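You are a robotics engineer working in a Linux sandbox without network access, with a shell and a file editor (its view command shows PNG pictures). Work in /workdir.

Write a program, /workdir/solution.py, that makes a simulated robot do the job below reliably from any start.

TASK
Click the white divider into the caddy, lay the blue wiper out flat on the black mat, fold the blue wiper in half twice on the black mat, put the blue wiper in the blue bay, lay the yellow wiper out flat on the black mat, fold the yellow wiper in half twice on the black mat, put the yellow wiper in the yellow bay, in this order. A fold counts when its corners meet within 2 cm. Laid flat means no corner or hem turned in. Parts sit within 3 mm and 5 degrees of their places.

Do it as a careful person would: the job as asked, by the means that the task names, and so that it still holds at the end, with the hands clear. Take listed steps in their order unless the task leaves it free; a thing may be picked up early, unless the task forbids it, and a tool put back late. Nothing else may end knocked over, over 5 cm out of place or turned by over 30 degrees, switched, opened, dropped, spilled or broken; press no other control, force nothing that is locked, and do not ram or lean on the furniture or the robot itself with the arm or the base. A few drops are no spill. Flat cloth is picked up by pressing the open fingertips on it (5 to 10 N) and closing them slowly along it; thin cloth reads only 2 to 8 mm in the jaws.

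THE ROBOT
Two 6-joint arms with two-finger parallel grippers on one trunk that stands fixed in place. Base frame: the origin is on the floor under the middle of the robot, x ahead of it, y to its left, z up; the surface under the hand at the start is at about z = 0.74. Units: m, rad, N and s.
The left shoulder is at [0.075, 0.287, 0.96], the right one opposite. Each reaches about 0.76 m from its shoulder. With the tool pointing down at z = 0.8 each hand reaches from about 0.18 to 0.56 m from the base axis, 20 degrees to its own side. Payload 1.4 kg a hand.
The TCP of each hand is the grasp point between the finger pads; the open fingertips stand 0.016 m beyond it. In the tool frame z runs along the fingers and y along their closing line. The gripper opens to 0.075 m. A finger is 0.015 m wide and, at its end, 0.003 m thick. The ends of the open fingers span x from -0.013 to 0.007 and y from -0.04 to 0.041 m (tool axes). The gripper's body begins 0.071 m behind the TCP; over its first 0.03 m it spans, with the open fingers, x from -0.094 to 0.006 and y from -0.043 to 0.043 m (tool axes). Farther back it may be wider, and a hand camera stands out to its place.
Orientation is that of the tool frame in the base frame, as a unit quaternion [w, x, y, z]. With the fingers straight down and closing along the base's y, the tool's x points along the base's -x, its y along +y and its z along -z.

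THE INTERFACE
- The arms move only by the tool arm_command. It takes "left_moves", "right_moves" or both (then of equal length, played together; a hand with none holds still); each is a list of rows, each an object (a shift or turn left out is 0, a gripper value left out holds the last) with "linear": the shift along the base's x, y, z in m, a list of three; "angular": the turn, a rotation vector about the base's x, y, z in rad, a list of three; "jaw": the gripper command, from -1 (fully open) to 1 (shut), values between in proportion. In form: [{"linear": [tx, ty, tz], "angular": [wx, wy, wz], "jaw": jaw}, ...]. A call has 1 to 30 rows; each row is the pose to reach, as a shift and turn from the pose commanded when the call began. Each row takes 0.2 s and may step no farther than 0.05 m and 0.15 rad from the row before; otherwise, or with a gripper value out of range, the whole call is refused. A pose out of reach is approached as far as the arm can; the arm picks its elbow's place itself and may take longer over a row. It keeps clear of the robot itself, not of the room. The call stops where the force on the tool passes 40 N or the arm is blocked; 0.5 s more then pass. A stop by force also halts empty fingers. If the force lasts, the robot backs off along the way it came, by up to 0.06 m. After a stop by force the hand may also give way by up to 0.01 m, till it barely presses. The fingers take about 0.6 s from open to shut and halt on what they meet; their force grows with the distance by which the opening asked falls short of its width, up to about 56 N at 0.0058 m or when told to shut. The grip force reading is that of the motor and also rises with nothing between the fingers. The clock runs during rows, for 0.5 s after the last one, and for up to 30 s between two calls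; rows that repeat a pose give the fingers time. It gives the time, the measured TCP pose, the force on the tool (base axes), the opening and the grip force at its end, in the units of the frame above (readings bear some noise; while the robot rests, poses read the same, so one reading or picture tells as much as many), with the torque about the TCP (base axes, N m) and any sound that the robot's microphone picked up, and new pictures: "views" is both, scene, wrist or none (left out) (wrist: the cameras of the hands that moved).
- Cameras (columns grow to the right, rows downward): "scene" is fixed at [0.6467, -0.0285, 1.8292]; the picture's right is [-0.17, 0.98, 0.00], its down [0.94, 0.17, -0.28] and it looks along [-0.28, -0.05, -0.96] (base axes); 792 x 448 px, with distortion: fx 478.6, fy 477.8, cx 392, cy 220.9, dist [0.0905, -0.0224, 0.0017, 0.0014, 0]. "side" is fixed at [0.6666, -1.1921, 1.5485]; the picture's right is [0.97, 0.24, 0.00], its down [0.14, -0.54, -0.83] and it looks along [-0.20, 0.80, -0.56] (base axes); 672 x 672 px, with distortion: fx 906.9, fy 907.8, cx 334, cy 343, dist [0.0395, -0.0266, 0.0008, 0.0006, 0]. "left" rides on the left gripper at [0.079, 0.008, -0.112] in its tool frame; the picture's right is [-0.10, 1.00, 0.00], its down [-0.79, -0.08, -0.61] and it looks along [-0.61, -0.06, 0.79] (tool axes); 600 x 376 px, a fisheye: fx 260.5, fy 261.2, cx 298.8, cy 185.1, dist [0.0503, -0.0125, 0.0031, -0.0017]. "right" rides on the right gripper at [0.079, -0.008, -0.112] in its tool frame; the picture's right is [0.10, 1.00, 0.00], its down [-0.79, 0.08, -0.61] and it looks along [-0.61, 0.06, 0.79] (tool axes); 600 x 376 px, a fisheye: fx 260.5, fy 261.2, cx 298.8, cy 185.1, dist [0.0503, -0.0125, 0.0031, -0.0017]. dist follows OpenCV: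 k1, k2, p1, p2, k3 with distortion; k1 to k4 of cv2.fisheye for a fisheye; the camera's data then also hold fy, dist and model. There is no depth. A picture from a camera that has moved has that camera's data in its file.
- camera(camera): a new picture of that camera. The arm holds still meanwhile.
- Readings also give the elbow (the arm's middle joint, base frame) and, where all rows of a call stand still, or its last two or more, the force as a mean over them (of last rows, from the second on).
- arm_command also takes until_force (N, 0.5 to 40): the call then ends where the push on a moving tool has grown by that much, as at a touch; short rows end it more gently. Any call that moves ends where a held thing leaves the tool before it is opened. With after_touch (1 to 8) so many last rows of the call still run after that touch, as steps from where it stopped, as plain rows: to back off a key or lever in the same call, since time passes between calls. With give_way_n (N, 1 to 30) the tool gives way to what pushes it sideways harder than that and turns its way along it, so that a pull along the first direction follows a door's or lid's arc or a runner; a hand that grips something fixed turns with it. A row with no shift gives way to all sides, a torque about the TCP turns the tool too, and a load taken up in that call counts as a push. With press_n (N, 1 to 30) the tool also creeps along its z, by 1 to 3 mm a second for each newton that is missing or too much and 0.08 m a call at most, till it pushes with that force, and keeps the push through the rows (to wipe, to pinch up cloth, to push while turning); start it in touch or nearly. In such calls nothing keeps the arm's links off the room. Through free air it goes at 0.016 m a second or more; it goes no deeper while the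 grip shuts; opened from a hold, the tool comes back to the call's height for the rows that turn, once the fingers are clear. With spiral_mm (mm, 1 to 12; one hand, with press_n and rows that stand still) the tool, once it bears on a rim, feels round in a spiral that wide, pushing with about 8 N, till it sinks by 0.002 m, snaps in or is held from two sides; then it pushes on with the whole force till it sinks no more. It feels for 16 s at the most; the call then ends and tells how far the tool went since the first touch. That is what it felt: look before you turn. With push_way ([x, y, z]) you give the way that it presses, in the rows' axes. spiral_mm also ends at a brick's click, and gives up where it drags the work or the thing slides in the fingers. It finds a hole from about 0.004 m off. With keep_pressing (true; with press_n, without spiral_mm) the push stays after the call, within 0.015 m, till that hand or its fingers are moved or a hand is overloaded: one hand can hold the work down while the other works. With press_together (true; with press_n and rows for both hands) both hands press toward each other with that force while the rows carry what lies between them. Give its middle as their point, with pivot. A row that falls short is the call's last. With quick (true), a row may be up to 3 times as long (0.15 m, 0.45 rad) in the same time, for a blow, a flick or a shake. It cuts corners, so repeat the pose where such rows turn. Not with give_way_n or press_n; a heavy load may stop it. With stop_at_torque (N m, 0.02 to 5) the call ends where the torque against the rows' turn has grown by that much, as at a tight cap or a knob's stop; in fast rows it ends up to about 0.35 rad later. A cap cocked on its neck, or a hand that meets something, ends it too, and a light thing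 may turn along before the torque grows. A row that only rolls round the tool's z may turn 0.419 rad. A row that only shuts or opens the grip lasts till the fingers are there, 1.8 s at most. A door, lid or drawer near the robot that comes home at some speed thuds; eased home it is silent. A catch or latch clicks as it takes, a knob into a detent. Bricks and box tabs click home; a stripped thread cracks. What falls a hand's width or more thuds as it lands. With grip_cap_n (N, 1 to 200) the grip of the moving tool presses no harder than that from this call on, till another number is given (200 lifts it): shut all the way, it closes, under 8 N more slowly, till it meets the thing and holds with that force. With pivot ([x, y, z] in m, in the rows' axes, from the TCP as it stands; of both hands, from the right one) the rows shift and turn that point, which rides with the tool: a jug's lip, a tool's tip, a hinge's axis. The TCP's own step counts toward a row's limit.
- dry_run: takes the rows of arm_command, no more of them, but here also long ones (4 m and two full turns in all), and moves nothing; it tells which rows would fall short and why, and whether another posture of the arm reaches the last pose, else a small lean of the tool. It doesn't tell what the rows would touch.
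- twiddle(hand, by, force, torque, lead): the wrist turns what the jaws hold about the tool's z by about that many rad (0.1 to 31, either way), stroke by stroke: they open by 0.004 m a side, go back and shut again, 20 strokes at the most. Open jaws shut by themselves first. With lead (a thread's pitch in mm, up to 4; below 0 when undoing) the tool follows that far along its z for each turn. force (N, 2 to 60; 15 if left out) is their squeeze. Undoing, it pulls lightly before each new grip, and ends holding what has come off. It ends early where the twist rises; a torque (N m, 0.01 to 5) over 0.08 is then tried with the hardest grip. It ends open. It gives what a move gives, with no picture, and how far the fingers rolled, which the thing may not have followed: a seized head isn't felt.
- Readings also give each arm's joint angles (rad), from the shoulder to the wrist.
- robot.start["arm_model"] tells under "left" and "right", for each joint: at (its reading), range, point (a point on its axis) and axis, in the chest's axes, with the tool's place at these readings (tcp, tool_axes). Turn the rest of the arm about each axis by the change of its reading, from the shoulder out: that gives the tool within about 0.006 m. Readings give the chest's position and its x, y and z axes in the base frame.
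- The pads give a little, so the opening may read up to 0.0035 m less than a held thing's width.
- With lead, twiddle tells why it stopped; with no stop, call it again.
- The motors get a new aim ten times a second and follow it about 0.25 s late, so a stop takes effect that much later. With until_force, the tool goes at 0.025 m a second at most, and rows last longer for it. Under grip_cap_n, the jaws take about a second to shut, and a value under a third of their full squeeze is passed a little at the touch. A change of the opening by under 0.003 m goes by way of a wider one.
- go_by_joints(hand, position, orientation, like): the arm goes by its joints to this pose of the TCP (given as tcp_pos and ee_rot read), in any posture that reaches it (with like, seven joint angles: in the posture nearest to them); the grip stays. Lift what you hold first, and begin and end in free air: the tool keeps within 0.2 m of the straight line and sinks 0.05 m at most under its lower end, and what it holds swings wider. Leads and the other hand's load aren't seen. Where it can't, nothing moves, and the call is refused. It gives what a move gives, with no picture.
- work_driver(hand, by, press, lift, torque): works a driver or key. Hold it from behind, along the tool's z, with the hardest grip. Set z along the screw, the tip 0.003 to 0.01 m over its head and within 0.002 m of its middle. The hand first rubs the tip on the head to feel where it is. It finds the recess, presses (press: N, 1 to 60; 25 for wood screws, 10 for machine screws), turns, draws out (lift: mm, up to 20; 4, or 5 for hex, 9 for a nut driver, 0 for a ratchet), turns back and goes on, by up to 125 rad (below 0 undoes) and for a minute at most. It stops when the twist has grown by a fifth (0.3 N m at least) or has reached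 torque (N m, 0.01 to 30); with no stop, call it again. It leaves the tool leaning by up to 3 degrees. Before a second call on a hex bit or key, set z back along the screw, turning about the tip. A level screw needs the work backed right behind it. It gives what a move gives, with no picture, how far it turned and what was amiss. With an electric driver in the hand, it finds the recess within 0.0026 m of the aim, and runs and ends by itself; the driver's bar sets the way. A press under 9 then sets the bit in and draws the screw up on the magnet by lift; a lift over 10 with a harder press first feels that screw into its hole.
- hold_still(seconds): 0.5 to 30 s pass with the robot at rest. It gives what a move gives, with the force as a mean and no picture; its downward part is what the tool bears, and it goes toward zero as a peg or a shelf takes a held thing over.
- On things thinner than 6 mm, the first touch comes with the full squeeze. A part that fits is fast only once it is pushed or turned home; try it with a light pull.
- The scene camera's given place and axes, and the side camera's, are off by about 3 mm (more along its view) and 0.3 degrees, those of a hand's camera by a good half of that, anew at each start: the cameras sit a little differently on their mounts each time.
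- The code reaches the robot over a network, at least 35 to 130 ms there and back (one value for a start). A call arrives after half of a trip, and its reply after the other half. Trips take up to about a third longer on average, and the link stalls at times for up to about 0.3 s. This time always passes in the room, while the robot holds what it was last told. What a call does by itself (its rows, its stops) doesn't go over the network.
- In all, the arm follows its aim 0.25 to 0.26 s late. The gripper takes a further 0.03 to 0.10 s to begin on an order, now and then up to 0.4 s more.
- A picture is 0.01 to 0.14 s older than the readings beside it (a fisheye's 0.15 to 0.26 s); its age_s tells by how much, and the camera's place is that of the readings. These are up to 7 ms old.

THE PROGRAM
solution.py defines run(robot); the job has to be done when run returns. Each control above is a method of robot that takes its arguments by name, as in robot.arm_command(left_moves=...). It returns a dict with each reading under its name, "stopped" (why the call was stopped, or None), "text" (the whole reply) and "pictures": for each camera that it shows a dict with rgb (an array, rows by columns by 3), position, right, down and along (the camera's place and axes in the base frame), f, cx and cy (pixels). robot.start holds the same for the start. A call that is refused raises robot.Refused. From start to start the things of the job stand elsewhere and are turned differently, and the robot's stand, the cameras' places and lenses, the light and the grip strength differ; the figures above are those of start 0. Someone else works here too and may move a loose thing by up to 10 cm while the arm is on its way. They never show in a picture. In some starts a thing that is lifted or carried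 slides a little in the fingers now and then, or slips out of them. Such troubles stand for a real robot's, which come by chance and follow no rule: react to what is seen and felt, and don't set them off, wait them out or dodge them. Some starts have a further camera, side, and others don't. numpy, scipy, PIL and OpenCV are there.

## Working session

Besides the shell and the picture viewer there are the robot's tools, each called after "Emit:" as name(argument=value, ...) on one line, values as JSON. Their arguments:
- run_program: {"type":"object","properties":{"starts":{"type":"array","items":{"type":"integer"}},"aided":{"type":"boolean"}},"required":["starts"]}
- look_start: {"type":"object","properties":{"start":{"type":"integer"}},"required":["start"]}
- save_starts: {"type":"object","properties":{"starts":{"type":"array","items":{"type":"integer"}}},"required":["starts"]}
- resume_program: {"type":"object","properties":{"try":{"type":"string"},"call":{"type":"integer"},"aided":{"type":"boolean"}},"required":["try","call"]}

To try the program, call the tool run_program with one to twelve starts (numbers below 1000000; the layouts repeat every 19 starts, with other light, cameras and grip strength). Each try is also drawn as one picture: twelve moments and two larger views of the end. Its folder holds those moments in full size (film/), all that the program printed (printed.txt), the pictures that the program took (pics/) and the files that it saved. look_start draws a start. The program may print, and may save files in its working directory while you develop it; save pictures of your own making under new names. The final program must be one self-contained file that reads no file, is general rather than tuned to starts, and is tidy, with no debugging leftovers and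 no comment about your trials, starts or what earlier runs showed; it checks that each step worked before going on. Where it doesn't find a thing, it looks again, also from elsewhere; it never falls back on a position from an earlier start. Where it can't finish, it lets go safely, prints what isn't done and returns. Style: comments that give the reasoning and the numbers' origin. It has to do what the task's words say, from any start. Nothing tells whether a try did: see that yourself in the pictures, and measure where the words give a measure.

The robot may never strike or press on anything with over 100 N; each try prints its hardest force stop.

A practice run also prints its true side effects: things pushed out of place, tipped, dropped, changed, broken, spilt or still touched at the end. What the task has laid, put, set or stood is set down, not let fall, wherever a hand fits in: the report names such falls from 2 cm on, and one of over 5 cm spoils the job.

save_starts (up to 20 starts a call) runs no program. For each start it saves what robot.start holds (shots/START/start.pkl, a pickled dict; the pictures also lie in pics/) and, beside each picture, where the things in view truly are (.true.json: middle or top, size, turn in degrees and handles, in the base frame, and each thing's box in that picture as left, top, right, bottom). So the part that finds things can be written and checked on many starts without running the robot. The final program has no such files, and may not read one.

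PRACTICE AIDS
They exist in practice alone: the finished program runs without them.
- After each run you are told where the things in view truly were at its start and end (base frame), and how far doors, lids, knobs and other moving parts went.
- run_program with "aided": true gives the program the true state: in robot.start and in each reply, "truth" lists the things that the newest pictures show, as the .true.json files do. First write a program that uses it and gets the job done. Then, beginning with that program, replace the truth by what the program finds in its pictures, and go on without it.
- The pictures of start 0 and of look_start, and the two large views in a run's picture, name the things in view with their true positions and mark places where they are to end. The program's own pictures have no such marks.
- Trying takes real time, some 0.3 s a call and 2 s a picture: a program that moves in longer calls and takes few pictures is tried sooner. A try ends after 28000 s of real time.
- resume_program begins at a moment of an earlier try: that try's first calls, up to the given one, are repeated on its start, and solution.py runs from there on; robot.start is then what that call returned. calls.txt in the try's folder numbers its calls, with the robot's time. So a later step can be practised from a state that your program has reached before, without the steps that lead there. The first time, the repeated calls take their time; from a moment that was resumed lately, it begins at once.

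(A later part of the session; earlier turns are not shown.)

```bash
cd /workdir; cat parts/60_outline.py parts/70_handling.py
```

```text
# ----------------------------------------------------------------------------------------------
# Seeing a wiper: a square of stiffish cloth, known by its colour and read by its outline.
# ----------------------------------------------------------------------------------------------

WIPER_SIDE, PLY = 0.285, 0.0025


def hue(view, colour):
    """How much of the colour each point has: in grey levels, and as 1 for cloth, 0 for the mat."""
    red, _, blue = np.moveaxis(cv2.GaussianBlur(view.rgb, (0, 0), 1), -1, 0)
    tint, usual = (blue - red, 0.44) if colour == "blue" else (red - blue, 0.66)
    return tint, tint / (blue + red + 20) / usual


def cloth_mask(view, colour):
    """Where a top view shows the colour, with the border halfway through the lens's blur."""
    tint, share = hue(view, colour)
    rough, blur = share > 0.57, round(0.003 / view.pitch)
    border = morph(rough, cv2.MORPH_GRADIENT, blur)
    full = cv2.dilate(tint, np.ones((2 * blur + 5,) * 2))
    return np.where(border, tint > 0.45 * full, rough) & view.seen


class Corner:
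    """A corner of an outline, with the directions in which its two edges leave it."""

    def __init__(self, points, index):
        # The edges are read from 6 to 24 mm off the corner, where the lens has not rounded them.
        edges = [points[(index + s * np.arange(3, 13)) % len(points)] for s in (1, -1)]
        self.ahead, self.back = (unit(np.polyfit(np.arange(10), e, 1)[0]) for e in edges)
        self.index, self.tip = index, points[index]
        self.angle = (heading(self.back) - heading(self.ahead)) % 360
        self.inward = heading(self.ahead) + self.angle / 2
        normals = np.cross(UP, [self.ahead, self.back])
        offsets = [(e - self.tip) @ n for e, n in zip(edges, normals)]
        beyond = np.linalg.lstsq(normals, np.mean(offsets, 1), rcond=0.2)[0]
        self.tip = self.tip + beyond
        # A corner of the cloth itself is square and pointed; the end of a pleat is round.
        self.doubt = (((self.angle - 90) / 22) ** 2 + (max(norm(beyond) - 0.002, 0) / 0.003) ** 2
                      + (np.std(offsets, 1).max() / 0.0008) ** 2)


class Outline:
    """What shows of a wiper from above."""

    STEP = 0.002

    def __init__(self, view, mask):
        self.view, self.mask = view, mask
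        self.share = mask.sum() * (view.pitch / WIPER_SIDE) ** 2  # 1 when it lies flat
        self.middle = view.points[mask].mean(0)
        self.depth = cv2.distanceTransform(mask.astype(np.uint8), cv2.DIST_L2, 5) * view.pitch
        contours, _ = cv2.findContours(mask.astype(np.uint8), cv2.RETR_EXTERNAL,
                                       cv2.CHAIN_APPROX_NONE)
        ring = gaussian_filter1d(view.place(max(contours, key=len)), 1.5, axis=0, mode="wrap")
        way = np.cumsum(norm(ring - np.roll(ring, 1, axis=0), axis=1))
        self.points = np.column_stack([np.interp(np.arange(0, way[-1], self.STEP), way, axis,
                                                 period=way[-1]) for axis in ring.T])
        ahead, back = (np.roll(self.points, s, axis=0) - self.points for s in (-8, 8))
        self.bend = wrap(heading(ahead.T) - heading(-back.T))  # anticlockwise: above 0 if convex
        peaks = (self.bend == maximum_filter1d(self.bend, 15, mode="wrap")) & (self.bend > 35)
        self.corners = [Corner(self.points, index) for index in np.flatnonzero(peaks)]

    @classmethod
    def find(cls, cam, bench, colour):
        """The wiper-sized patch of the colour nearest to the mat, outside the caddy, or None."""
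        low, high = BENCH_LOW, BENCH_HIGH
        for pitch in (0.003, 0.001):
            view = TopView(cam, low, high, MAT_Z + PLY, pitch)
            mask = cloth_mask(view, colour) & (depth_inside(bench.caddy_outline(), view.points) < 0)
            _, labels = cv2.connectedComponents(morph(mask, cv2.MORPH_OPEN, 2).astype(np.uint8))
            shares = np.bincount(labels.ravel())[1:] * (pitch / WIPER_SIDE) ** 2
            sized = 1 + np.flatnonzero((shares > 0.08) & (shares < 1.2))
            distances = [norm(view.points[labels == label].mean(0) - bench.mat) for label in sized]
            if min(distances, default=1) > 0.6:  # beyond that, it is somebody else's cloth
                return None
            patch = labels == sized[np.argmin(distances)]
            low, high = view.points[patch].min(0) - 0.06, view.points[patch].max(0) + 0.06
        return cls(view, binary_fill_holes(patch))

    def hems(self):
        """(doubt, corner, next corner) for stretches that may be a whole hem, likeliest first."""
        found = []
        for first, second in itertools.permutations(self.corners, 2):
            steps = (second.index - first.index) % len(self.points)
            short = WIPER_SIDE - steps * self.STEP  # waves take up some of its length
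            if -0.03 < short < 0.15:
                bend = np.roll(self.bend, -first.index)[10:steps - 9]
                kinks = (min(bend.min(), 0) / 30) ** 2 + (max(bend.max(), 0) / 60) ** 2
                found.append((first.doubt + second.doubt + kinks + (short / 0.06) ** 2,
                              first, second))
        return sorted(found, key=lambda hem: hem[0])


class Quad:
    """The four-cornered figure that a spread or folded wiper's outline makes.

    Its corners run anticlockwise: near right, far right, far left, near left.
    """

    def __init__(self, outline):
        points = outline.points
        middle, size, angle = cv2.minAreaRect(points[:, :2].astype(np.float32))
        corners = np.roll(rectangle(at(middle, points[0, 2]), *size, angle),
                          round(angle / 90), axis=0)
        for _ in range(2):
            corners = np.array([meeting(points, corner, corners[[i - 1, i - 3]] - corner,
                                        (0.022, 0.07))  # far enough off to skip a turned-in tip
                                for i, corner in enumerate(corners)])
        self.corners, self.middle = corners, corners.mean(0)
        edges = np.roll(corners, -1, axis=0) - corners
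        self.sides = norm(edges, axis=1)
        self.shear = (norm(corners[2] - corners[0]) - norm(corners[3] - corners[1])) / 2 ** 0.5
        self.angle = np.average(wrap(heading(edges.T) - [0, 90, 180, 270]), weights=self.sides)
        apart = norm(points[:, None] - corners, axis=-1)
        self.outs = self.angle + np.array([-135, -45, 45, 135])
        outs = np.array([toward(out) for out in self.outs])
        reach, aside = points @ outs.T, points @ np.cross(UP, outs).T
        self.diagonals = np.ptp(reach[:, :2], axis=0)  # from tip to tip
        # The outline's width 5 mm short of each tip: 15 mm with blur, twice that if turned in.
        self.bluntness = np.ma.array(aside, mask=reach < reach.max(0) - 0.005).ptp(0).filled()
        # A bent corner falls short of where the middle parts of its two hems would meet.
        self.unbent = [meeting(points, corner, corners[[i - 1, i - 3]] - corner, (0.06, 0.2))
                       for i, corner in enumerate(corners)]
        self.tucks = (self.unbent * outs).sum(1) - reach.max(0)
        self.waviness = np.abs(depth_inside(corners, points[apart.min(1) > 0.025])).max(initial=0)


def meeting(points, corner, ways, span):
    """Where two edges meet that leave about corner in these directions, read over span from it."""
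    normals, offsets = [], []
    for along in map(unit, ways):
        across = np.cross(UP, along)
        s, t = (points - corner) @ along, (points - corner) @ across
        near = (s > span[0]) & (s < span[1]) & (np.abs(t) < 0.8 * s)
        slope, offset = np.polyfit(s[near], t[near], 1) if near.sum() > 9 else (0, 0)
        normals.append(across - np.clip(slope, -0.5, 0.5) * along)
        offsets.append(offset)
    return corner + np.linalg.lstsq(normals, offsets, rcond=None)[0]


def corner_in(cam, colour, guess, out):
    """The tip of the cloth's corner that points in the heading out, within 6 cm of guess."""
    view = TopView(cam, guess - 0.06, guess + 0.06, MAT_Z + PLY, 0.001)
    _, share = hue(view, colour)  # in a hand's shadow it falls to a third
    points = view.points[morph((share > 0.33) & view.seen, cv2.MORPH_OPEN, 1)]
    need(len(points) > 100, "it has been moved")
    return points[np.argsort(points @ toward(out))[-3:]].mean(0)


# ----------------------------------------------------------------------------------------------
# Handling cloth with the fingertips.
# ----------------------------------------------------------------------------------------------

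PINCH = 0.04  # the least opening that gathers a ridge tall enough to hold
MARGIN = 0.016  # nearer to a hem, a closing finger slides off it
HOVER = 0.07  # from here a hand's camera sees both the cloth and enough landmarks
BITE = 0.028  # of a hem, this much makes a loop that holds, yet springs flat when let go
RELEASE = 0.028  # let go this high, a held hem has room to uncurl; the rest lies already
BETWEEN_HANDS = np.array([0.435, -0.03, MAT_Z])  # here they can face each other clear of the trunk


class Scoop:
    """A grip on an edge: one finger pins the cloth, the other sweeps the edge up against it."""

    def __init__(self, pin, out, yaw, tilt, bite=BITE):
        self.pin, self.out, self.yaw, self.tilt = pin, out, yaw, tilt
        self.gap = bite + 0.012
        self.shut = pin, tool(yaw, tilt)

    def pose(self, misses):
        """Rolled by 2 degrees, the sweeping finger stands a ply lower than the other. A miss
        mostly means that the other stood on several plies, seldom that it did not pin."""
        return (self.pin + toward(self.out) * self.gap / 2,
                lean(self.shut[1], self.out, (2, 8, 5, 0.5)[misses % 4]))


class Handling:
    """The moves from which a wiper's steps are made."""

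    def __init__(self, work, colour):
        self.work, self.arms, self.bench, self.colour = work, work.arms, work.bench, colour
        self.hand = work.arms.hand
        self.outline = self.other = self.doubted = None
        self.missed = []  # where scoops have come up empty

    def see(self):
        for cam in self.work.viewpoints("left"):
            self.outline = Outline.find(cam, self.bench, self.colour)
            self.other = Outline.find(cam, self.bench, "yellow") if self.colour == "blue" else None
            if self.outline:
                return self.outline
        raise Trouble("it is nowhere to be seen")

    def on_mat(self, wish, length, width):
        """The place nearest to wish for a piece this size: on the mat, clear of the other wiper."""
        places = TopView.grid(wish - [0.005, 0.25, 0], wish + 0.25, MAT_Z, 0.005).reshape(-1, 3)
        corners = places[:, None] + rectangle(np.zeros(3), length, width, 0)
        lack = np.maximum(0.02 - depth_inside(self.bench.mat_outline, corners).min(1), 0)
        if self.other:
            apart = np.abs(self.other.points[::4, :2] - places[:, None, :2])
            lack += 0.5 * np.maximum(0.04 - (apart - (length / 2, width / 2)).max(-1).min(-1), 0)
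        return places[np.argmin(norm(places - wish, axis=1) + 6 * lack)]

    def lies_on_mat(self, quad):
        return depth_inside(self.bench.mat_outline, quad.corners).min() > 0.002

    def surface(self, point):
        return at(point, self.bench.ground(point) + PLY / 2)

    def still_there(self, cam, point):
        """Whether a hand's camera shows the cloth round a point as the outline has it."""
        view = TopView(cam, point - 0.04, point + 0.04, self.outline.view.z, 0.001)
        expected = sample(self.outline.mask.astype(np.float32), self.outline.view.cell(view.points))
        _, found = hue(view, self.colour)  # in the hand's shadow it falls to a third
        missing, extra = (morph(wrong & view.seen, cv2.MORPH_OPEN, 3).sum() / (view.seen.sum() + 1)
                          for wrong in ((found < 0.2) & (expected > 0.5),
                                        (found > 0.6) & (expected < 0.5)))
        print("TEST still", round(missing, 2), round(extra, 2))
        # Seen aslant, a heap also covers ground behind it. If the next overview shows the wiper
        # where it was, the alarm is not believed again.
        unmoved = self.doubted is not None and norm(self.doubted - self.outline.middle) < 0.004
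        if unmoved or (missing < 0.1 and extra < 0.2):
            return True
        self.doubted = self.outline.middle
        return False

    def touch(self, poses, gap, force, marks=(), hovering=None):
        """Set the open fingertips on the cloth and press; a hovering hand stops 18 mm over it.

        Where marks gives a hand a corner and its heading, the hand keeps its distance from that
        corner as its own camera shows it, which is three times as sharp as the scene camera.
        """
        arms, poses = self.arms, dict(poses)
        over = {name: self.hand[name].leaning(tip + HOVER * UP, turn)
                for name, (tip, turn) in poses.items()}
        need(arms.travel(over, gap=gap, views="wrist"), "a hand could not get there")
        for name, (tip, turn) in poses.items():
            cam = arms.look(name)
            need(self.outline is None or self.still_there(cam, tip), "it has been moved")
            if name in marks:
                offs = [at(corner_in(cam, self.colour, corner, out) - corner, 0)
                        for corner, out in listed(marks[name])]
                DEBUG("mark", self, cam, name, listed(marks[name]), offs)
                poses[name] = tip + np.clip(offs, -0.012, 0.012).mean(0), turn
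        down = {name: [self.hand[name].leaning(tip + (z + 0.01 * (name == hovering)) * UP, turn)
                       for z in (0.02, 0.014, 0.008)] for name, (tip, turn) in poses.items()}
        if not arms.move(down, speed=0.06):
            self.missed += [tip for tip, _ in poses.values()]
            raise Trouble("a hand was blocked")
        arms.stay([name for name in poses if name != hovering], [None] * 6, press_n=force)

    def pinch(self, poses, marks=()):
        """Gather a ridge of flat cloth, pressing with the 5 to 10 N that the task advises."""
        self.touch(poses, PINCH, 7, marks)
        DEBUG("pinching", self, poses)
        self.arms.stay(poses, [PINCH * 2 / 3, PINCH / 3, 0, 0], press_n=7)
        self.tighten(poses)
        DEBUG("pinched", self, poses)
        self.check_grip(poses)

    def scoop(self, grips):
        arms, rows = self.arms, {}
        self.touch({name: grip.pose(sum(norm(pin - grip.pin) < 0.04 for pin in self.missed))
                    for name, grip in grips.items()},
                   {name: grip.gap for name, grip in grips.items()}, 8)
        DEBUG("pressed", self, grips)
        for name, grip in grips.items():
            tip, turn = arms.commanded[name]
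            # The hand follows by nearly half the closing, so that the pinning finger stays put.
            rows[name] = [(tip - toward(grip.out) * 0.45 * (grip.gap - gap), turn, gap)
                          for gap in (*np.linspace(grip.gap, 0, 6)[1:], 0)]
        arms.play(rows, press_n=8)
        self.tighten(grips)
        DEBUG("scooped", self, grips)
        self.missed += [grip.pin for name, grip in grips.items() if not self.holds(name)]
        self.check_grip(grips)

    def tighten(self, names):
        """Fingers that rub on the mat may halt early, too weak to hold: they shut once more."""
        halted = [name for name in names if self.arms.squeeze(name) < 14]
        if halted and not self.arms.stay(halted, [max(map(self.arms.gap, halted)) + 0.004, 0, 0]):
            self.arms.stay(halted, [0, 0])  # a call that is cut short leaves them open

    def holds(self, name):
        """Shut on a ridge of cloth the jaws read 2 mm, and under 0.5 mm on nothing."""
        return self.arms.gap(name) > 0.0005

    def check_grip(self, names):
        need(all(map(self.holds, names)), "it is not in the fingers")

    def carry(self, ways, **options):
        need(self.arms.move(ways, **options), "a hand could not go on")
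        self.check_grip(ways)

    def let_go(self, names, gap=0.05):
        self.arms.stay(names, [gap / 2, gap, gap])
        self.arms.rise(names, 0.05)

    def withdraw(self, name):
        """Draw leaning fingers back along themselves, so that they lift no cloth."""
        tip, turn = self.arms.commanded[name]
        self.arms.glide({name: (tip - turn.apply([0, 0, 0.07]), turn)}, speed=0.06)

    def put_down(self):
        """Lower whatever a hand still holds to the bench, and free the hands."""
        arms = self.arms
        poses = {name: arms.where(name) for name in HANDS}
        busy = [name for name in HANDS if norm(poses[name][0] - PARKED[name][0]) > 0.05]
        holding = [name for name in busy if arms.gap(name) < 0.02
                   and poses[name][0][2] > TABLE_Z + 0.03]
        if holding:
            shift = self.bench.mat[0] - 0.07 - np.mean([poses[name][0][0] for name in holding])
            arms.move({name: self.hand[name].leaning(at(tip + [shift, 0, 0], MAT_Z + 0.015),
                                                     tool(tool_angles(turn)[0], 15))
                       for name, (tip, turn) in poses.items() if name in holding}, speed=0.1)
        shut = [name for name in busy if arms.gap(name) < 0.02]
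        if shut:
            arms.stay(shut, [0.02, 0.04, 0.04])
        if busy:
            arms.rise(busy, HOVER)

    def trail(self, name, drop):
        """Lift what one hand holds till it hangs free, and lay it out toward that hand's side."""
        hand, middle = self.hand[name], self.on_mat(BETWEEN_HANDS, WIPER_SIDE, WIPER_SIDE)

        def path(*stations):
            places = [middle + [0, aside * SIDE[name], height] for aside, height in stations]
            return {name: [hand.pose(place, hand.bearing(place), 10) for place in places]}

        self.arms.rise([name], 0.06)
        self.carry(path((-0.03, 0.2), (-0.1, drop + 0.02)), rest=5)
        DEBUG("shaken", self)
        self.carry(path((-0.08, drop - 0.08), (0.13, 0.04), (0.16, RELEASE)), speed=0.1)
        self.let_go([name])

    def drag(self, ways, speed=0.05):
        """Push pressed cloth along: it clings to the pads more than to the mat."""
        sunk = {name: (self.arms.where(name)[0] - way[0][0]) * UP for name, way in ways.items()}
        self.arms.move({name: [(tip + sunk[name], turn) for tip, turn in way[1:]]
                        for name, way in ways.items()}, speed=speed, press_n=3, rest=1)

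    def slide(self, ways, gap=0.005, marks=()):
        self.touch({name: way[0] for name, way in ways.items()}, gap, 5, marks)
        self.drag(ways)
        self.arms.rise(ways, HOVER)

    def along(self, name, path):
        """Poses for sliding along a path, with the hand as it points from its shoulder."""
        yaw = self.hand[name].bearing(np.mean(path, 0))
        # The camera stands 10 cm behind the fingertips: near the trunk it is turned aside.
        aside = np.degrees(np.arccos(np.clip((np.min(path, 0)[0] - CLEAR_OF_TRUNK) / 0.1, 0, 1)))
        if abs(yaw) < aside:
            yaw = aside * SIDE[name] * (1 if yaw * SIDE[name] > 15 else -1)
        return [self.hand[name].pose(self.surface(place), yaw, 10) for place in path]

    def turn(self, middle, goal, spots, angle, gap=0.03):
        """Slide the whole wiper round by angle and its middle to goal, with a hand on each spot.

        Spread fingers pass the turn on best. But side by side the wrists need 15 cm, so on
        spots closer than that they lean apart, and then only shut fingers both touch.
        """
        angle, ways = angle + np.clip(angle, -3, 3), {}  # the cloth stays 3 degrees behind
        close = norm(spots[0] - spots[1]) < 0.15
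        for name, spot in zip(HANDS, spots):
            hand, shares = self.hand[name], np.linspace(0, 1, 7)
            path = [self.surface(mix(middle, goal, share) + spun(spot - middle, share * angle))
                    for share in shares]
            yaw, roll = (0, 12 * SIDE[name]) if close else (hand.bearing(np.mean(path, 0)), 0)
            ways[name] = [hand.leaning(place, tool(yaw + (share - 0.5) * angle, 10, roll))
                          for place, share in zip(path, shares)]
        self.slide(ways, 0.005 if close else gap)
```

```bash
cd /workdir; cat parts/75_flat.py parts/80_fold.py
```

```text
class LayFlat(Handling):
    """Hang the wiper from the two ends of a hem, draw it out over the mat, and smooth it."""

    HEMS = ([2, 1], [3, 0])  # the far and the near one, by the left and right hand's corners
    DIAGONALS = ([2, 0], [3, 1])
    ROUNDS = 40  # several times what a heap needs: a tow, two hangs and some strokes
    TUCK = 0.008  # the lens's blur alone takes up to 6 mm off a flat corner's tip

    def __init__(self, work, colour):
        super().__init__(work, colour)
        self.place = None
        self.best_share = 0
        self.gripped = self.HEMS[0]
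        self.tried = []  # outward headings of the hems that have been hung to no avail
        self.curled = None  # the hem that has to be drawn out next
        self.unrolled = self.oriented = False
        self.passes = self.retouches = self.ironings = self.squarings = 0

    def run(self):
        for _ in range(self.ROUNDS):
            quad = Quad(self.see())
            self.place = self.on_mat(BETWEEN_HANDS, WIPER_SIDE + 0.03, WIPER_SIDE + 0.01)
            print("TEST quad", round(self.outline.share, 3), (quad.sides * 1e3).round(), (quad.bluntness * 1e3).round(), round(quad.waviness * 1e3), round(quad.angle), round(quad.shear * 1e3), (quad.tucks * 1e3).round(), round((quad.diagonals[0] - quad.diagonals[1]) * 1e3))
            try:
                # A stroke would iron a large dog-ear in for good; hanging, it falls open.
                if (self.outline.share < 0.85 or quad.waviness > 0.025
                        or quad.bluntness.max() > 0.05):
                    self.spread()
                elif self.smooth(quad):
                    return
            except Trouble as trouble:
                print(f"Laying the {self.colour} wiper flat: {trouble}; trying again.")
                self.put_down()
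        raise Trouble("it does not lie flat")

    def spread(self):
        """Hang it from the likeliest hem, or first tow that hem to where both hands reach it."""
        self.curled, self.unrolled, self.oriented = None, False, False
        self.retouches = self.ironings = self.squarings = 0
        if self.outline.share > self.best_share + 0.08:
            self.best_share, self.tried = self.outline.share, []
        options = []
        for doubt, first, second in self.outline.hems()[:6]:
            held, out = self.hem_grips(first, second), heading(second.tip - first.tip) - 90
            effort = 6 if not held else sum(grip.tilt + 80 - abs(yaw)
                                            for grip, yaw, _ in held.values()) / 70
            repeats = sum(abs(wrap(out - before)) < 45 for before in self.tried)
            options.append((doubt + effort + 7 * repeats, first, second, held, out))
        for _, first, second, held, out in sorted(options, key=lambda option: option[0]):
            if held:
                turned = self.hang(held) - out
            elif norm(self.outline.middle - self.place) < 0.1 and abs(wrap(out, 180)) > 30:
                turned = self.swivel(-wrap(out, 180))
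            else:
                turned = self.tow(first, second)
            if turned is not None:
                self.tried = [before + turned for before in self.tried + [out] * bool(held)]
                break
        else:
            self.fetch()
        self.missed.clear()

    def fetch(self):
        """With no corner to be had, lift it by any fold and trail it across the mat."""
        outline = self.outline
        name = min(HANDS, key=lambda name: norm(self.hand[name].base - outline.middle))
        hand = self.hand[name]
        inner = outline.view.points[outline.depth > 0.5 * min(outline.depth.max(), 0.05)]
        spot = self.surface(inner[norm(inner - mix(self.place, hand.base, 0.3), axis=1).argmin()])
        print("TEST fetch", name, spot)
        self.pinch({name: hand.pose(spot, hand.bearing(spot), 10)})
        self.trail(name, 0.3)

    def smooth(self, quad):
        """Whether the opened wiper lies flat and square. If not, it gets the stroke it needs.

        The limits start near the camera's resolution and widen with each stroke that they cause.
        """
        bent = np.maximum(quad.tucks - 0.006, 0)  # this shortens a side too, but needs ironing
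        short = WIPER_SIDE - (quad.sides + bent + np.roll(bent, -1)).min()
        slack = max(short, quad.waviness - 0.003) > 0.009 + 0.002 * self.passes
        if self.unrolled and not slack:
            self.curled, self.unrolled = None, False
        if not self.curled and (slack or abs(quad.angle) > 10 or not self.lies_on_mat(quad)):
            self.passes, self.retouches = self.passes + 1, self.retouches + 1
            self.curled = self.HEMS[norm(quad.corners - self.place, axis=1).argmax() in (0, 3)]
        if self.retouches > 4 or (self.unrolled and quad.sides.min() < WIPER_SIDE - 0.026):
            self.spread()
        elif self.curled:
            self.draw_out(quad)
        elif not self.oriented and self.orient(quad):
            self.curled = self.HEMS[0]  # turning leaves a ruck, which drawing it nearer takes out
        elif quad.tucks.max() > self.TUCK + 0.001 * self.ironings and self.ironings < 4:
            self.ironings += 1
            self.iron(quad, quad.tucks.argmax())
        elif abs(quad.shear - 0.004) > 0.008 + 0.002 * self.squarings and self.squarings < 3:
            self.squarings += 1
            self.square(quad, quad.shear - 0.004)  # 4 mm are due to the stiffer diagonal
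        else:
            if quad.tucks.max() > 0.015:
                print(f"A corner of the {self.colour} wiper stays bent.")
            return True
        return False

    def draw_out(self, quad):
        """A hem that has been gripped tends to roll under. Stroked outward it would roll on, so
        the cloth is first drawn away from it, and it is drawn taut only if slack is left."""
        drawn = self.HEMS[1 - self.HEMS.index(self.curled)]
        away = unit(quad.middle - quad.corners[self.curled].mean(0))
        beyond = (quad.middle - self.place) @ away
        if self.unrolled:
            square = rectangle(quad.middle, WIPER_SIDE, WIPER_SIDE, quad.angle)
            shift = (quad.corners - square)[drawn].mean(0) - max(0.006, beyond - 0.02) * away
            self.stroke(quad, self.curled, square + shift)
        else:
            middle = self.place + np.clip(beyond + 0.035, 0.01, 0.05) * away
            self.stroke(quad, drawn, rectangle(middle, WIPER_SIDE + 0.005, WIPER_SIDE + 0.005, 0))
        self.unrolled = not self.unrolled

    def orient(self, quad):
        """Give it a quarter turn if the folds need that, and tell whether they did.

        The cloth is stiffer along one diagonal, which therefore lies a little longer. The second
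        fold keeps the plies in line best with that one ending at the far left.
        """
        self.oriented = True
        if quad.diagonals[0] > quad.diagonals[1] + 0.001:
            return False
        self.swivel(100 if self.gripped == self.HEMS[0] else -100, 0.13, 0.005)
        self.gripped = [2, 3]  # on the left, they end under the other plies
        return True

    def iron(self, quad, i):
        """Flatten a corner that is hooked under. Pressed from straight above, it would fold in.

        So one hand draws the cloth away from it, while the other goes along and sinks onto it,
        by 1 mm in 3: the mat holds the tip back and unrolls it. That hand then presses, and
        draws the cloth back by the tip, which cannot roll in under the fingers.
        """
        ironing, drawing = HANDS if i in (2, 3) else HANDS[::-1]
        inward = -toward(quad.outs[i])
        spot = quad.unbent[i] + max(quad.tucks[i], 0.013) * inward  # the pads just cover the tip
        left_over = np.clip((self.place - quad.middle) @ inward - 0.01, -0.02, 0.03)
        lines = {ironing: spot + np.outer((0, 0.044, left_over), inward),
                 drawing: quad.corners[i - 2] + np.outer((-0.07, -0.01), inward)}
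        ways = {name: self.along(name, line) for name, line in lines.items()}
        print("TEST iron", i, round(quad.tucks[i] * 1e3))
        self.touch({name: way[0] for name, way in ways.items()}, 0.005, 5, hovering=ironing)
        self.drag({name: way[:2] for name, way in ways.items()}, speed=0.04)
        self.arms.stay([ironing], [None] * 8, press_n=8)
        self.arms.rise([drawing], HOVER)
        self.drag({ironing: ways[ironing][1:]})
        self.arms.rise([ironing], HOVER)

    def square(self, quad, shear):
        """The weave shears easily and stays so: stretch the shorter diagonal."""
        pair = self.DIAGONALS[int(shear > 0)]
        fixed = pair[pair[1] in self.gripped]
        # Some of it springs back, and an arm that draws inward falls short of its aim.
        extra = abs(shear) + (0.017 if fixed in self.HEMS[0] else 0.007)
        self.stroke(quad, pair, mix(quad.corners[fixed], quad.corners, 1 + extra / 2 / WIPER_SIDE))

    def stroke(self, quad, pair, goals):
        """Slide two corners to their goals; a curled one is pressed well behind its curl."""
        paths, marks = {}, {}
        for name, i in zip(HANDS, pair):
            curled = i in self.gripped or quad.bluntness[i] > 0.024 or quad.tucks[i] > self.TUCK
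            spot = quad.corners[i] - (0.045 if curled else 0.024) * toward(quad.outs[i])
            shift = at(goals[i] - quad.corners[i], 0)
            # Rubbing on the mat, the soft arm stays behind by up to a centimetre.
            shift += unit(shift) * min(0.003 + norm(shift), 0.01)
            paths[name] = self.along(name, [spot, spot + shift])
            marks[name] = quad.corners[i], quad.outs[i]
        print("TEST smooth", pair, ((goals - quad.corners)[pair, :2] * 1e3).round().tolist())
        self.slide(paths, marks=marks)

    def corner_grips(self, name, corner, tilts=(10, 20, 30)):
        """The scoops with which a hand can take a corner: over either edge, or over its tip."""
        if sum(norm(pin - corner.tip) < 0.055 for pin in self.missed) >= 3:
            return
        for skew, bite, aside in ((-45, BITE, -MARGIN), (0, BITE + 0.008, 0), (45, BITE, MARGIN)):
            out = corner.inward + 180 + skew
            pin = self.surface(corner.tip - toward(out) * bite + toward(out + 90) * aside)
            if self.bench.ground(pin + toward(out) * (bite + 0.02)) < self.bench.ground(pin):
                continue  # the sweeping finger would catch on the mat's edge
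            for yaw, least in itertools.product((wrap(out + 90), wrap(out - 90)), tilts):
                tilt = self.hand[name].least_tilt(pin + toward(out) * 0.033, yaw, least)
                if tilt is not None:
                    yield Scoop(pin, out, yaw, tilt, bite)

    def hem_grips(self, first, second):
        """For each hand (scoop, yaw once spread, distance along the hem), or None."""
        ends = sorted([(first, first.inward - 45), (second, second.inward + 45)],
                      key=lambda end: -end[0].tip[1])
        if ends[0][0].tip[1] - ends[1][0].tip[1] < 0.1:
            return None
        options = [[(grip, wrap(grip.yaw - hem - 90 * SIDE[name]),
                     (grip.pin - corner.tip) @ toward(hem))
                    for grip in self.corner_grips(name, corner)
                    if -1 < wrap(grip.yaw - hem) * SIDE[name] < 91]
                   for name, (corner, hem) in zip(HANDS, ends)]
        pairs = [pair for pair in itertools.product(*options)
                 if hands_apart(grip.shut for grip, _, _ in pair)]
        # Hands that face each other hold the cloth in its own plane, so it hangs without pleats.
        # A grip over the very tip comes last, since it may bend that tip for good.
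        best = min(pairs, default=None, key=lambda pair: sum(
            grip.tilt + np.interp(abs(yaw), (0, 45, 90), (90, 120, 0)) for grip, yaw, _ in pair))
        return best and dict(zip(HANDS, best))

    def hang(self, held):
        """Lift it free and draw it out over the mat; gives the heading of the held hem's side."""
        grips = {name: grip for name, (grip, _, _) in held.items()}
        left, right = (grips[name].pin for name in HANDS)
        far = np.cross(left - right, self.outline.middle - right)[2] > 0
        way = toward(0 if far else 180)
        drop = WIPER_SIDE - 0.02  # what hangs below the fingertips
        end = self.place + way * (drop - WIPER_SIDE / 2 + 0.015)

        def path(*stations):
            return {name: [self.hand[name].leaning(
                end + toward(90 * SIDE[name]) * (WIPER_SIDE / 2 - used) - way * back + UP * height,
                tool(yaw, 10)) for back, height in stations]
                for name, (_, yaw, used) in held.items()}

        print("TEST hang", [(round(yaw), round(grip.tilt)) for grip, yaw, _ in held.values()])
        self.scoop(grips)
        self.carry({name: self.hand[name].leaning(grip.pin + 0.05 * UP, grip.shut[1])
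                    for name, grip in grips.items()}, speed=0.1)
        above = (end - self.outline.middle) @ way
        self.carry(path((above, 0.15), (above, drop + 0.03), (drop + 0.04, drop + 0.012)),
                   speed=0.1, rest=4)
        DEBUG("hung", self)
        self.carry(path((drop - 0.02, drop - 0.016), (0.03, 0.04), (0, RELEASE)), speed=0.08)
        self.let_go(HANDS)
        self.curled = self.gripped = self.HEMS[int(way[0] < 0)]
        return heading(way)

    def swivel(self, angle, radius=0.1, gap=0.03):
        """Turn it where it lies, pressing at the two ends of a line through its middle."""
        outline = self.outline
        inner = outline.view.points[outline.depth > 0.6 * min(outline.depth.max(), 0.04)]
        spots = [inner[norm(inner - outline.middle - side * radius * toward(90 - angle / 2),
                            axis=1).argmin()] for side in (1, -1)]
        print("TEST swivel", round(angle))
        self.turn(outline.middle, self.place, spots, angle, gap)
        return angle

    def tow(self, first, second):
        """Tow it by one corner, so that the hem trails across the mat between the hands.

        Gives the angle by which that has turned it, or None if neither corner is within reach.
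        """
        options, middle = [], self.outline.middle
        goals = TopView.grid(self.place - 0.15, self.place + 0.151, MAT_Z, 0.03).reshape(-1, 3)
        for (corner, other), name in itertools.product(((first, second), (second, first)), HANDS):
            # The middle follows like a trailer, whose angle to the course dies away on a tractrix.
            pull, length = heading(corner.tip - middle), norm(corner.tip - middle) + 0.03
            askew = wrap(heading((goals - corner.tip).T) - pull)
            turns = askew - 2 * np.degrees(np.arctan(np.tan(np.radians(askew / 2)) * np.exp(
                -norm(goals - corner.tip, axis=1) / length)))
            ends = goals - [length * toward(pull + turn) for turn in turns]
            # In degrees by which the hem ends askew; 2 mm off the place count as one.
            costs = (np.abs(wrap(heading(corner.tip - other.tip) + turns - 90, 180))
                     + 500 * norm(ends - self.place, axis=1) + 2 * np.maximum(abs(askew) - 60, 0))
            for grip in self.corner_grips(name, corner, (10,)):
                for i in np.argsort(costs)[:25]:
                    tilt = self.hand[name].least_tilt(goals[i], grip.yaw + turns[i])
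                    if tilt is not None:
                        skew = abs(wrap(grip.out - corner.inward - 180))
                        options.append((costs[i] + grip.tilt + (tilt - skew) / 2, name, grip,
                                        goals[i], turns[i]))
                        break
        if not options:
            return None
        _, name, grip, goal, turn = min(options, key=lambda option: option[0])
        print("TEST tow", name, round(grip.yaw), round(grip.tilt), goal[:2], round(turn))
        self.scoop({name: grip})
        self.carry({name: [self.hand[name].pose(mix(grip.pin, goal, share ** 2) + 0.02 * UP,
                                                grip.yaw + share * turn)
                           for share in np.linspace(0, 1, 4)]}, speed=0.1)
        self.let_go([name])
        return turn


class Fold(Handling):
    """Both folds, from one grip on the middles of the side hems.

    Lifted by these, the wiper's halves hang equally long and are drawn out on the mat as a strip.
    Then one hand lets go, and the other swings its end of the crease half a turn round the
    wiper's middle: that half of the strip rolls over like a cone and trails onto the other.
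    So no finger comes near the corners, where a grip would shift the plies and curl them for good.
    """

    STUB = PINCH / 2 - 0.004  # how far the pinched ridge reaches beyond the fingertips' place

    def run(self, leeway):
        tips = self.double(Quad(self.see()))
        self.swing(tips["right"], tips["left"], self.aim(tips["right"]))
        self.check(leeway)

    def grip(self, name, place, angle=0.0):
        """The pose for a side hem, with the right wrist wound up for the swing that follows."""
        hand = self.hand[name]
        if name == "left":
            return hand.leaning(place, tool(angle - 90, 15))
        twist = np.clip(angle - 90 - hand.bearing(place), -108, 108)  # upright, it rolls farther
        return hand.leaning(place, tool(hand.bearing(place) + twist, -5))

    def double(self, quad):
        """The first fold. The right hand keeps its grip; gives where both held the crease."""
        DEBUG("flat", self, quad)
        crease = self.on_mat(BETWEEN_HANDS - [0.015, 0, 0], WIPER_SIDE / 2, WIPER_SIDE)
        crease[0] -= WIPER_SIDE / 4 - 0.01
        ends = {"left": [2, 3], "right": [0, 1]}
        middles = {name: quad.corners[ends[name]].mean(0) for name in HANDS}
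        across = unit(middles["left"] - middles["right"])
        self.pinch({name: self.grip(name, self.surface(middle - SIDE[name] * MARGIN * across),
                                    heading(across) - 90) for name, middle in middles.items()},
                   {name: [(quad.corners[i], quad.outs[i]) for i in ends[name]] for name in HANDS})
        # The hands part by 4 mm each, which keeps the crease taut against the arms' give.
        aside, drop = WIPER_SIDE / 2 - MARGIN + 0.004, WIPER_SIDE / 2 - 0.01

        def path(*stations):
            return {name: [self.grip(name, crease + [ahead, SIDE[name] * aside, height])
                           for ahead, height in stations] for name in HANDS}

        self.arms.rise(HANDS, 0.06, speed=0.08)
        self.carry(path((drop - 0.03, drop + 0.025), (drop + 0.12, drop + 0.02)), speed=0.08,
                   rest=4)
        DEBUG("hung1", self)
        self.carry(path((drop + 0.04, drop - 0.012), (drop - 0.02, drop - 0.04), (0.02, 0.014),
                        (0, 0.007)), speed=0.07, views="wrist")
        tips = {name: self.arms.look(name)["hand"][0] for name in HANDS}
        self.let_go(["left"], 0.035)
        self.work.park(["left"], views="scene")
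        return tips

    def aim(self, held):
        """Where the held end has to come down, so that the strip's two far corners meet."""
        outline = Outline.find(self.arms.picture("scene"), self.bench, self.colour)
        quad = Quad(need(outline, "it is out of sight"))
        print("TEST strip", round(outline.share, 2), (quad.sides * 1e3).round(), (quad.bluntness * 1e3).round())
        right, left = quad.corners[1:3]
        ahead = heading(left - right) - 90
        # Any slack between fingers and corner is partly drawn out by the swing.
        length = mix((right - held) @ toward(ahead), WIPER_SIDE / 2 - self.STUB, 0.5)
        DEBUG("aim", self, right, left)
        DEBUG("fold1", self, "right")
        # The outline is that of the outer ply, and blurred: the tips lie some 6 mm inside it.
        return left - spun([length + 0.006, 0.01, 0], ahead)

    def swing(self, start, end, goal):
        """The second fold: the right hand goes from start round to end, and comes down at goal.

        It stays so low that the far corners trail on the mat, and leans the way they trail.
        """
        arms, hand = self.arms, self.hand["right"]
        ahead = heading(end - start) - 90
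        radius = norm(end - start) / 2 - 0.004  # a little slack, lest it drag the other half
        middle, first_yaw = at((start + end) / 2, MAT_Z), tool_angles(arms.where("right")[1])[0]

        def pose(angle, shift=0.0):
            height = np.interp(angle, [0, 20, 155, 180], [0.01, 0.05, 0.05, 0.018])
            out = np.sqrt(radius ** 2 - (height - 0.01) ** 2)
            place = (middle - self.STUB * toward(ahead) + shift
                     + spun([self.STUB * toward(angle)[0], -out, height], ahead + angle))
            yaw, tilt = mix(first_yaw, ahead + 90, angle / 180), mix(-5, 0, angle / 180)
            return hand.leaning(place, lean(tool(yaw, tilt), yaw + 90, 42 * min(angle / 90, 1)))

        self.carry({"right": [pose(angle) for angle in range(0, 136, 15)]}, speed=0.06,
                   views="wrist")
        arms.look("right")  # the readings' error has changed with the wrist's half turn
        shift = np.clip(at(goal - pose(180)[0], 0), -0.03, 0.03)
        print("TEST shift", (shift * 1e3).round())
        DEBUG("swung", self, goal)
        self.carry({"right": [pose(angle, shift) for angle in (150, 160, 170, 180)]}, speed=0.05,
                   rest=2)
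        DEBUG("down", self, "right")
        arms.stay(["right"], [0.012, 0.024, 0.024])
        self.withdraw("right")

    def check(self, leeway):
        """Only plies that stand out show from above, so the limits are under the task's 2 cm."""
        quad = Quad(self.see())
        DEBUG("fold2", self, quad)
        need(quad.sides.max() < WIPER_SIDE / 2 + 0.012 + leeway
             and quad.bluntness[2] < 0.028 + 2 * leeway and quad.waviness < 0.005 + leeway / 2
             and self.outline.share > 0.23, "its corners do not meet")
```

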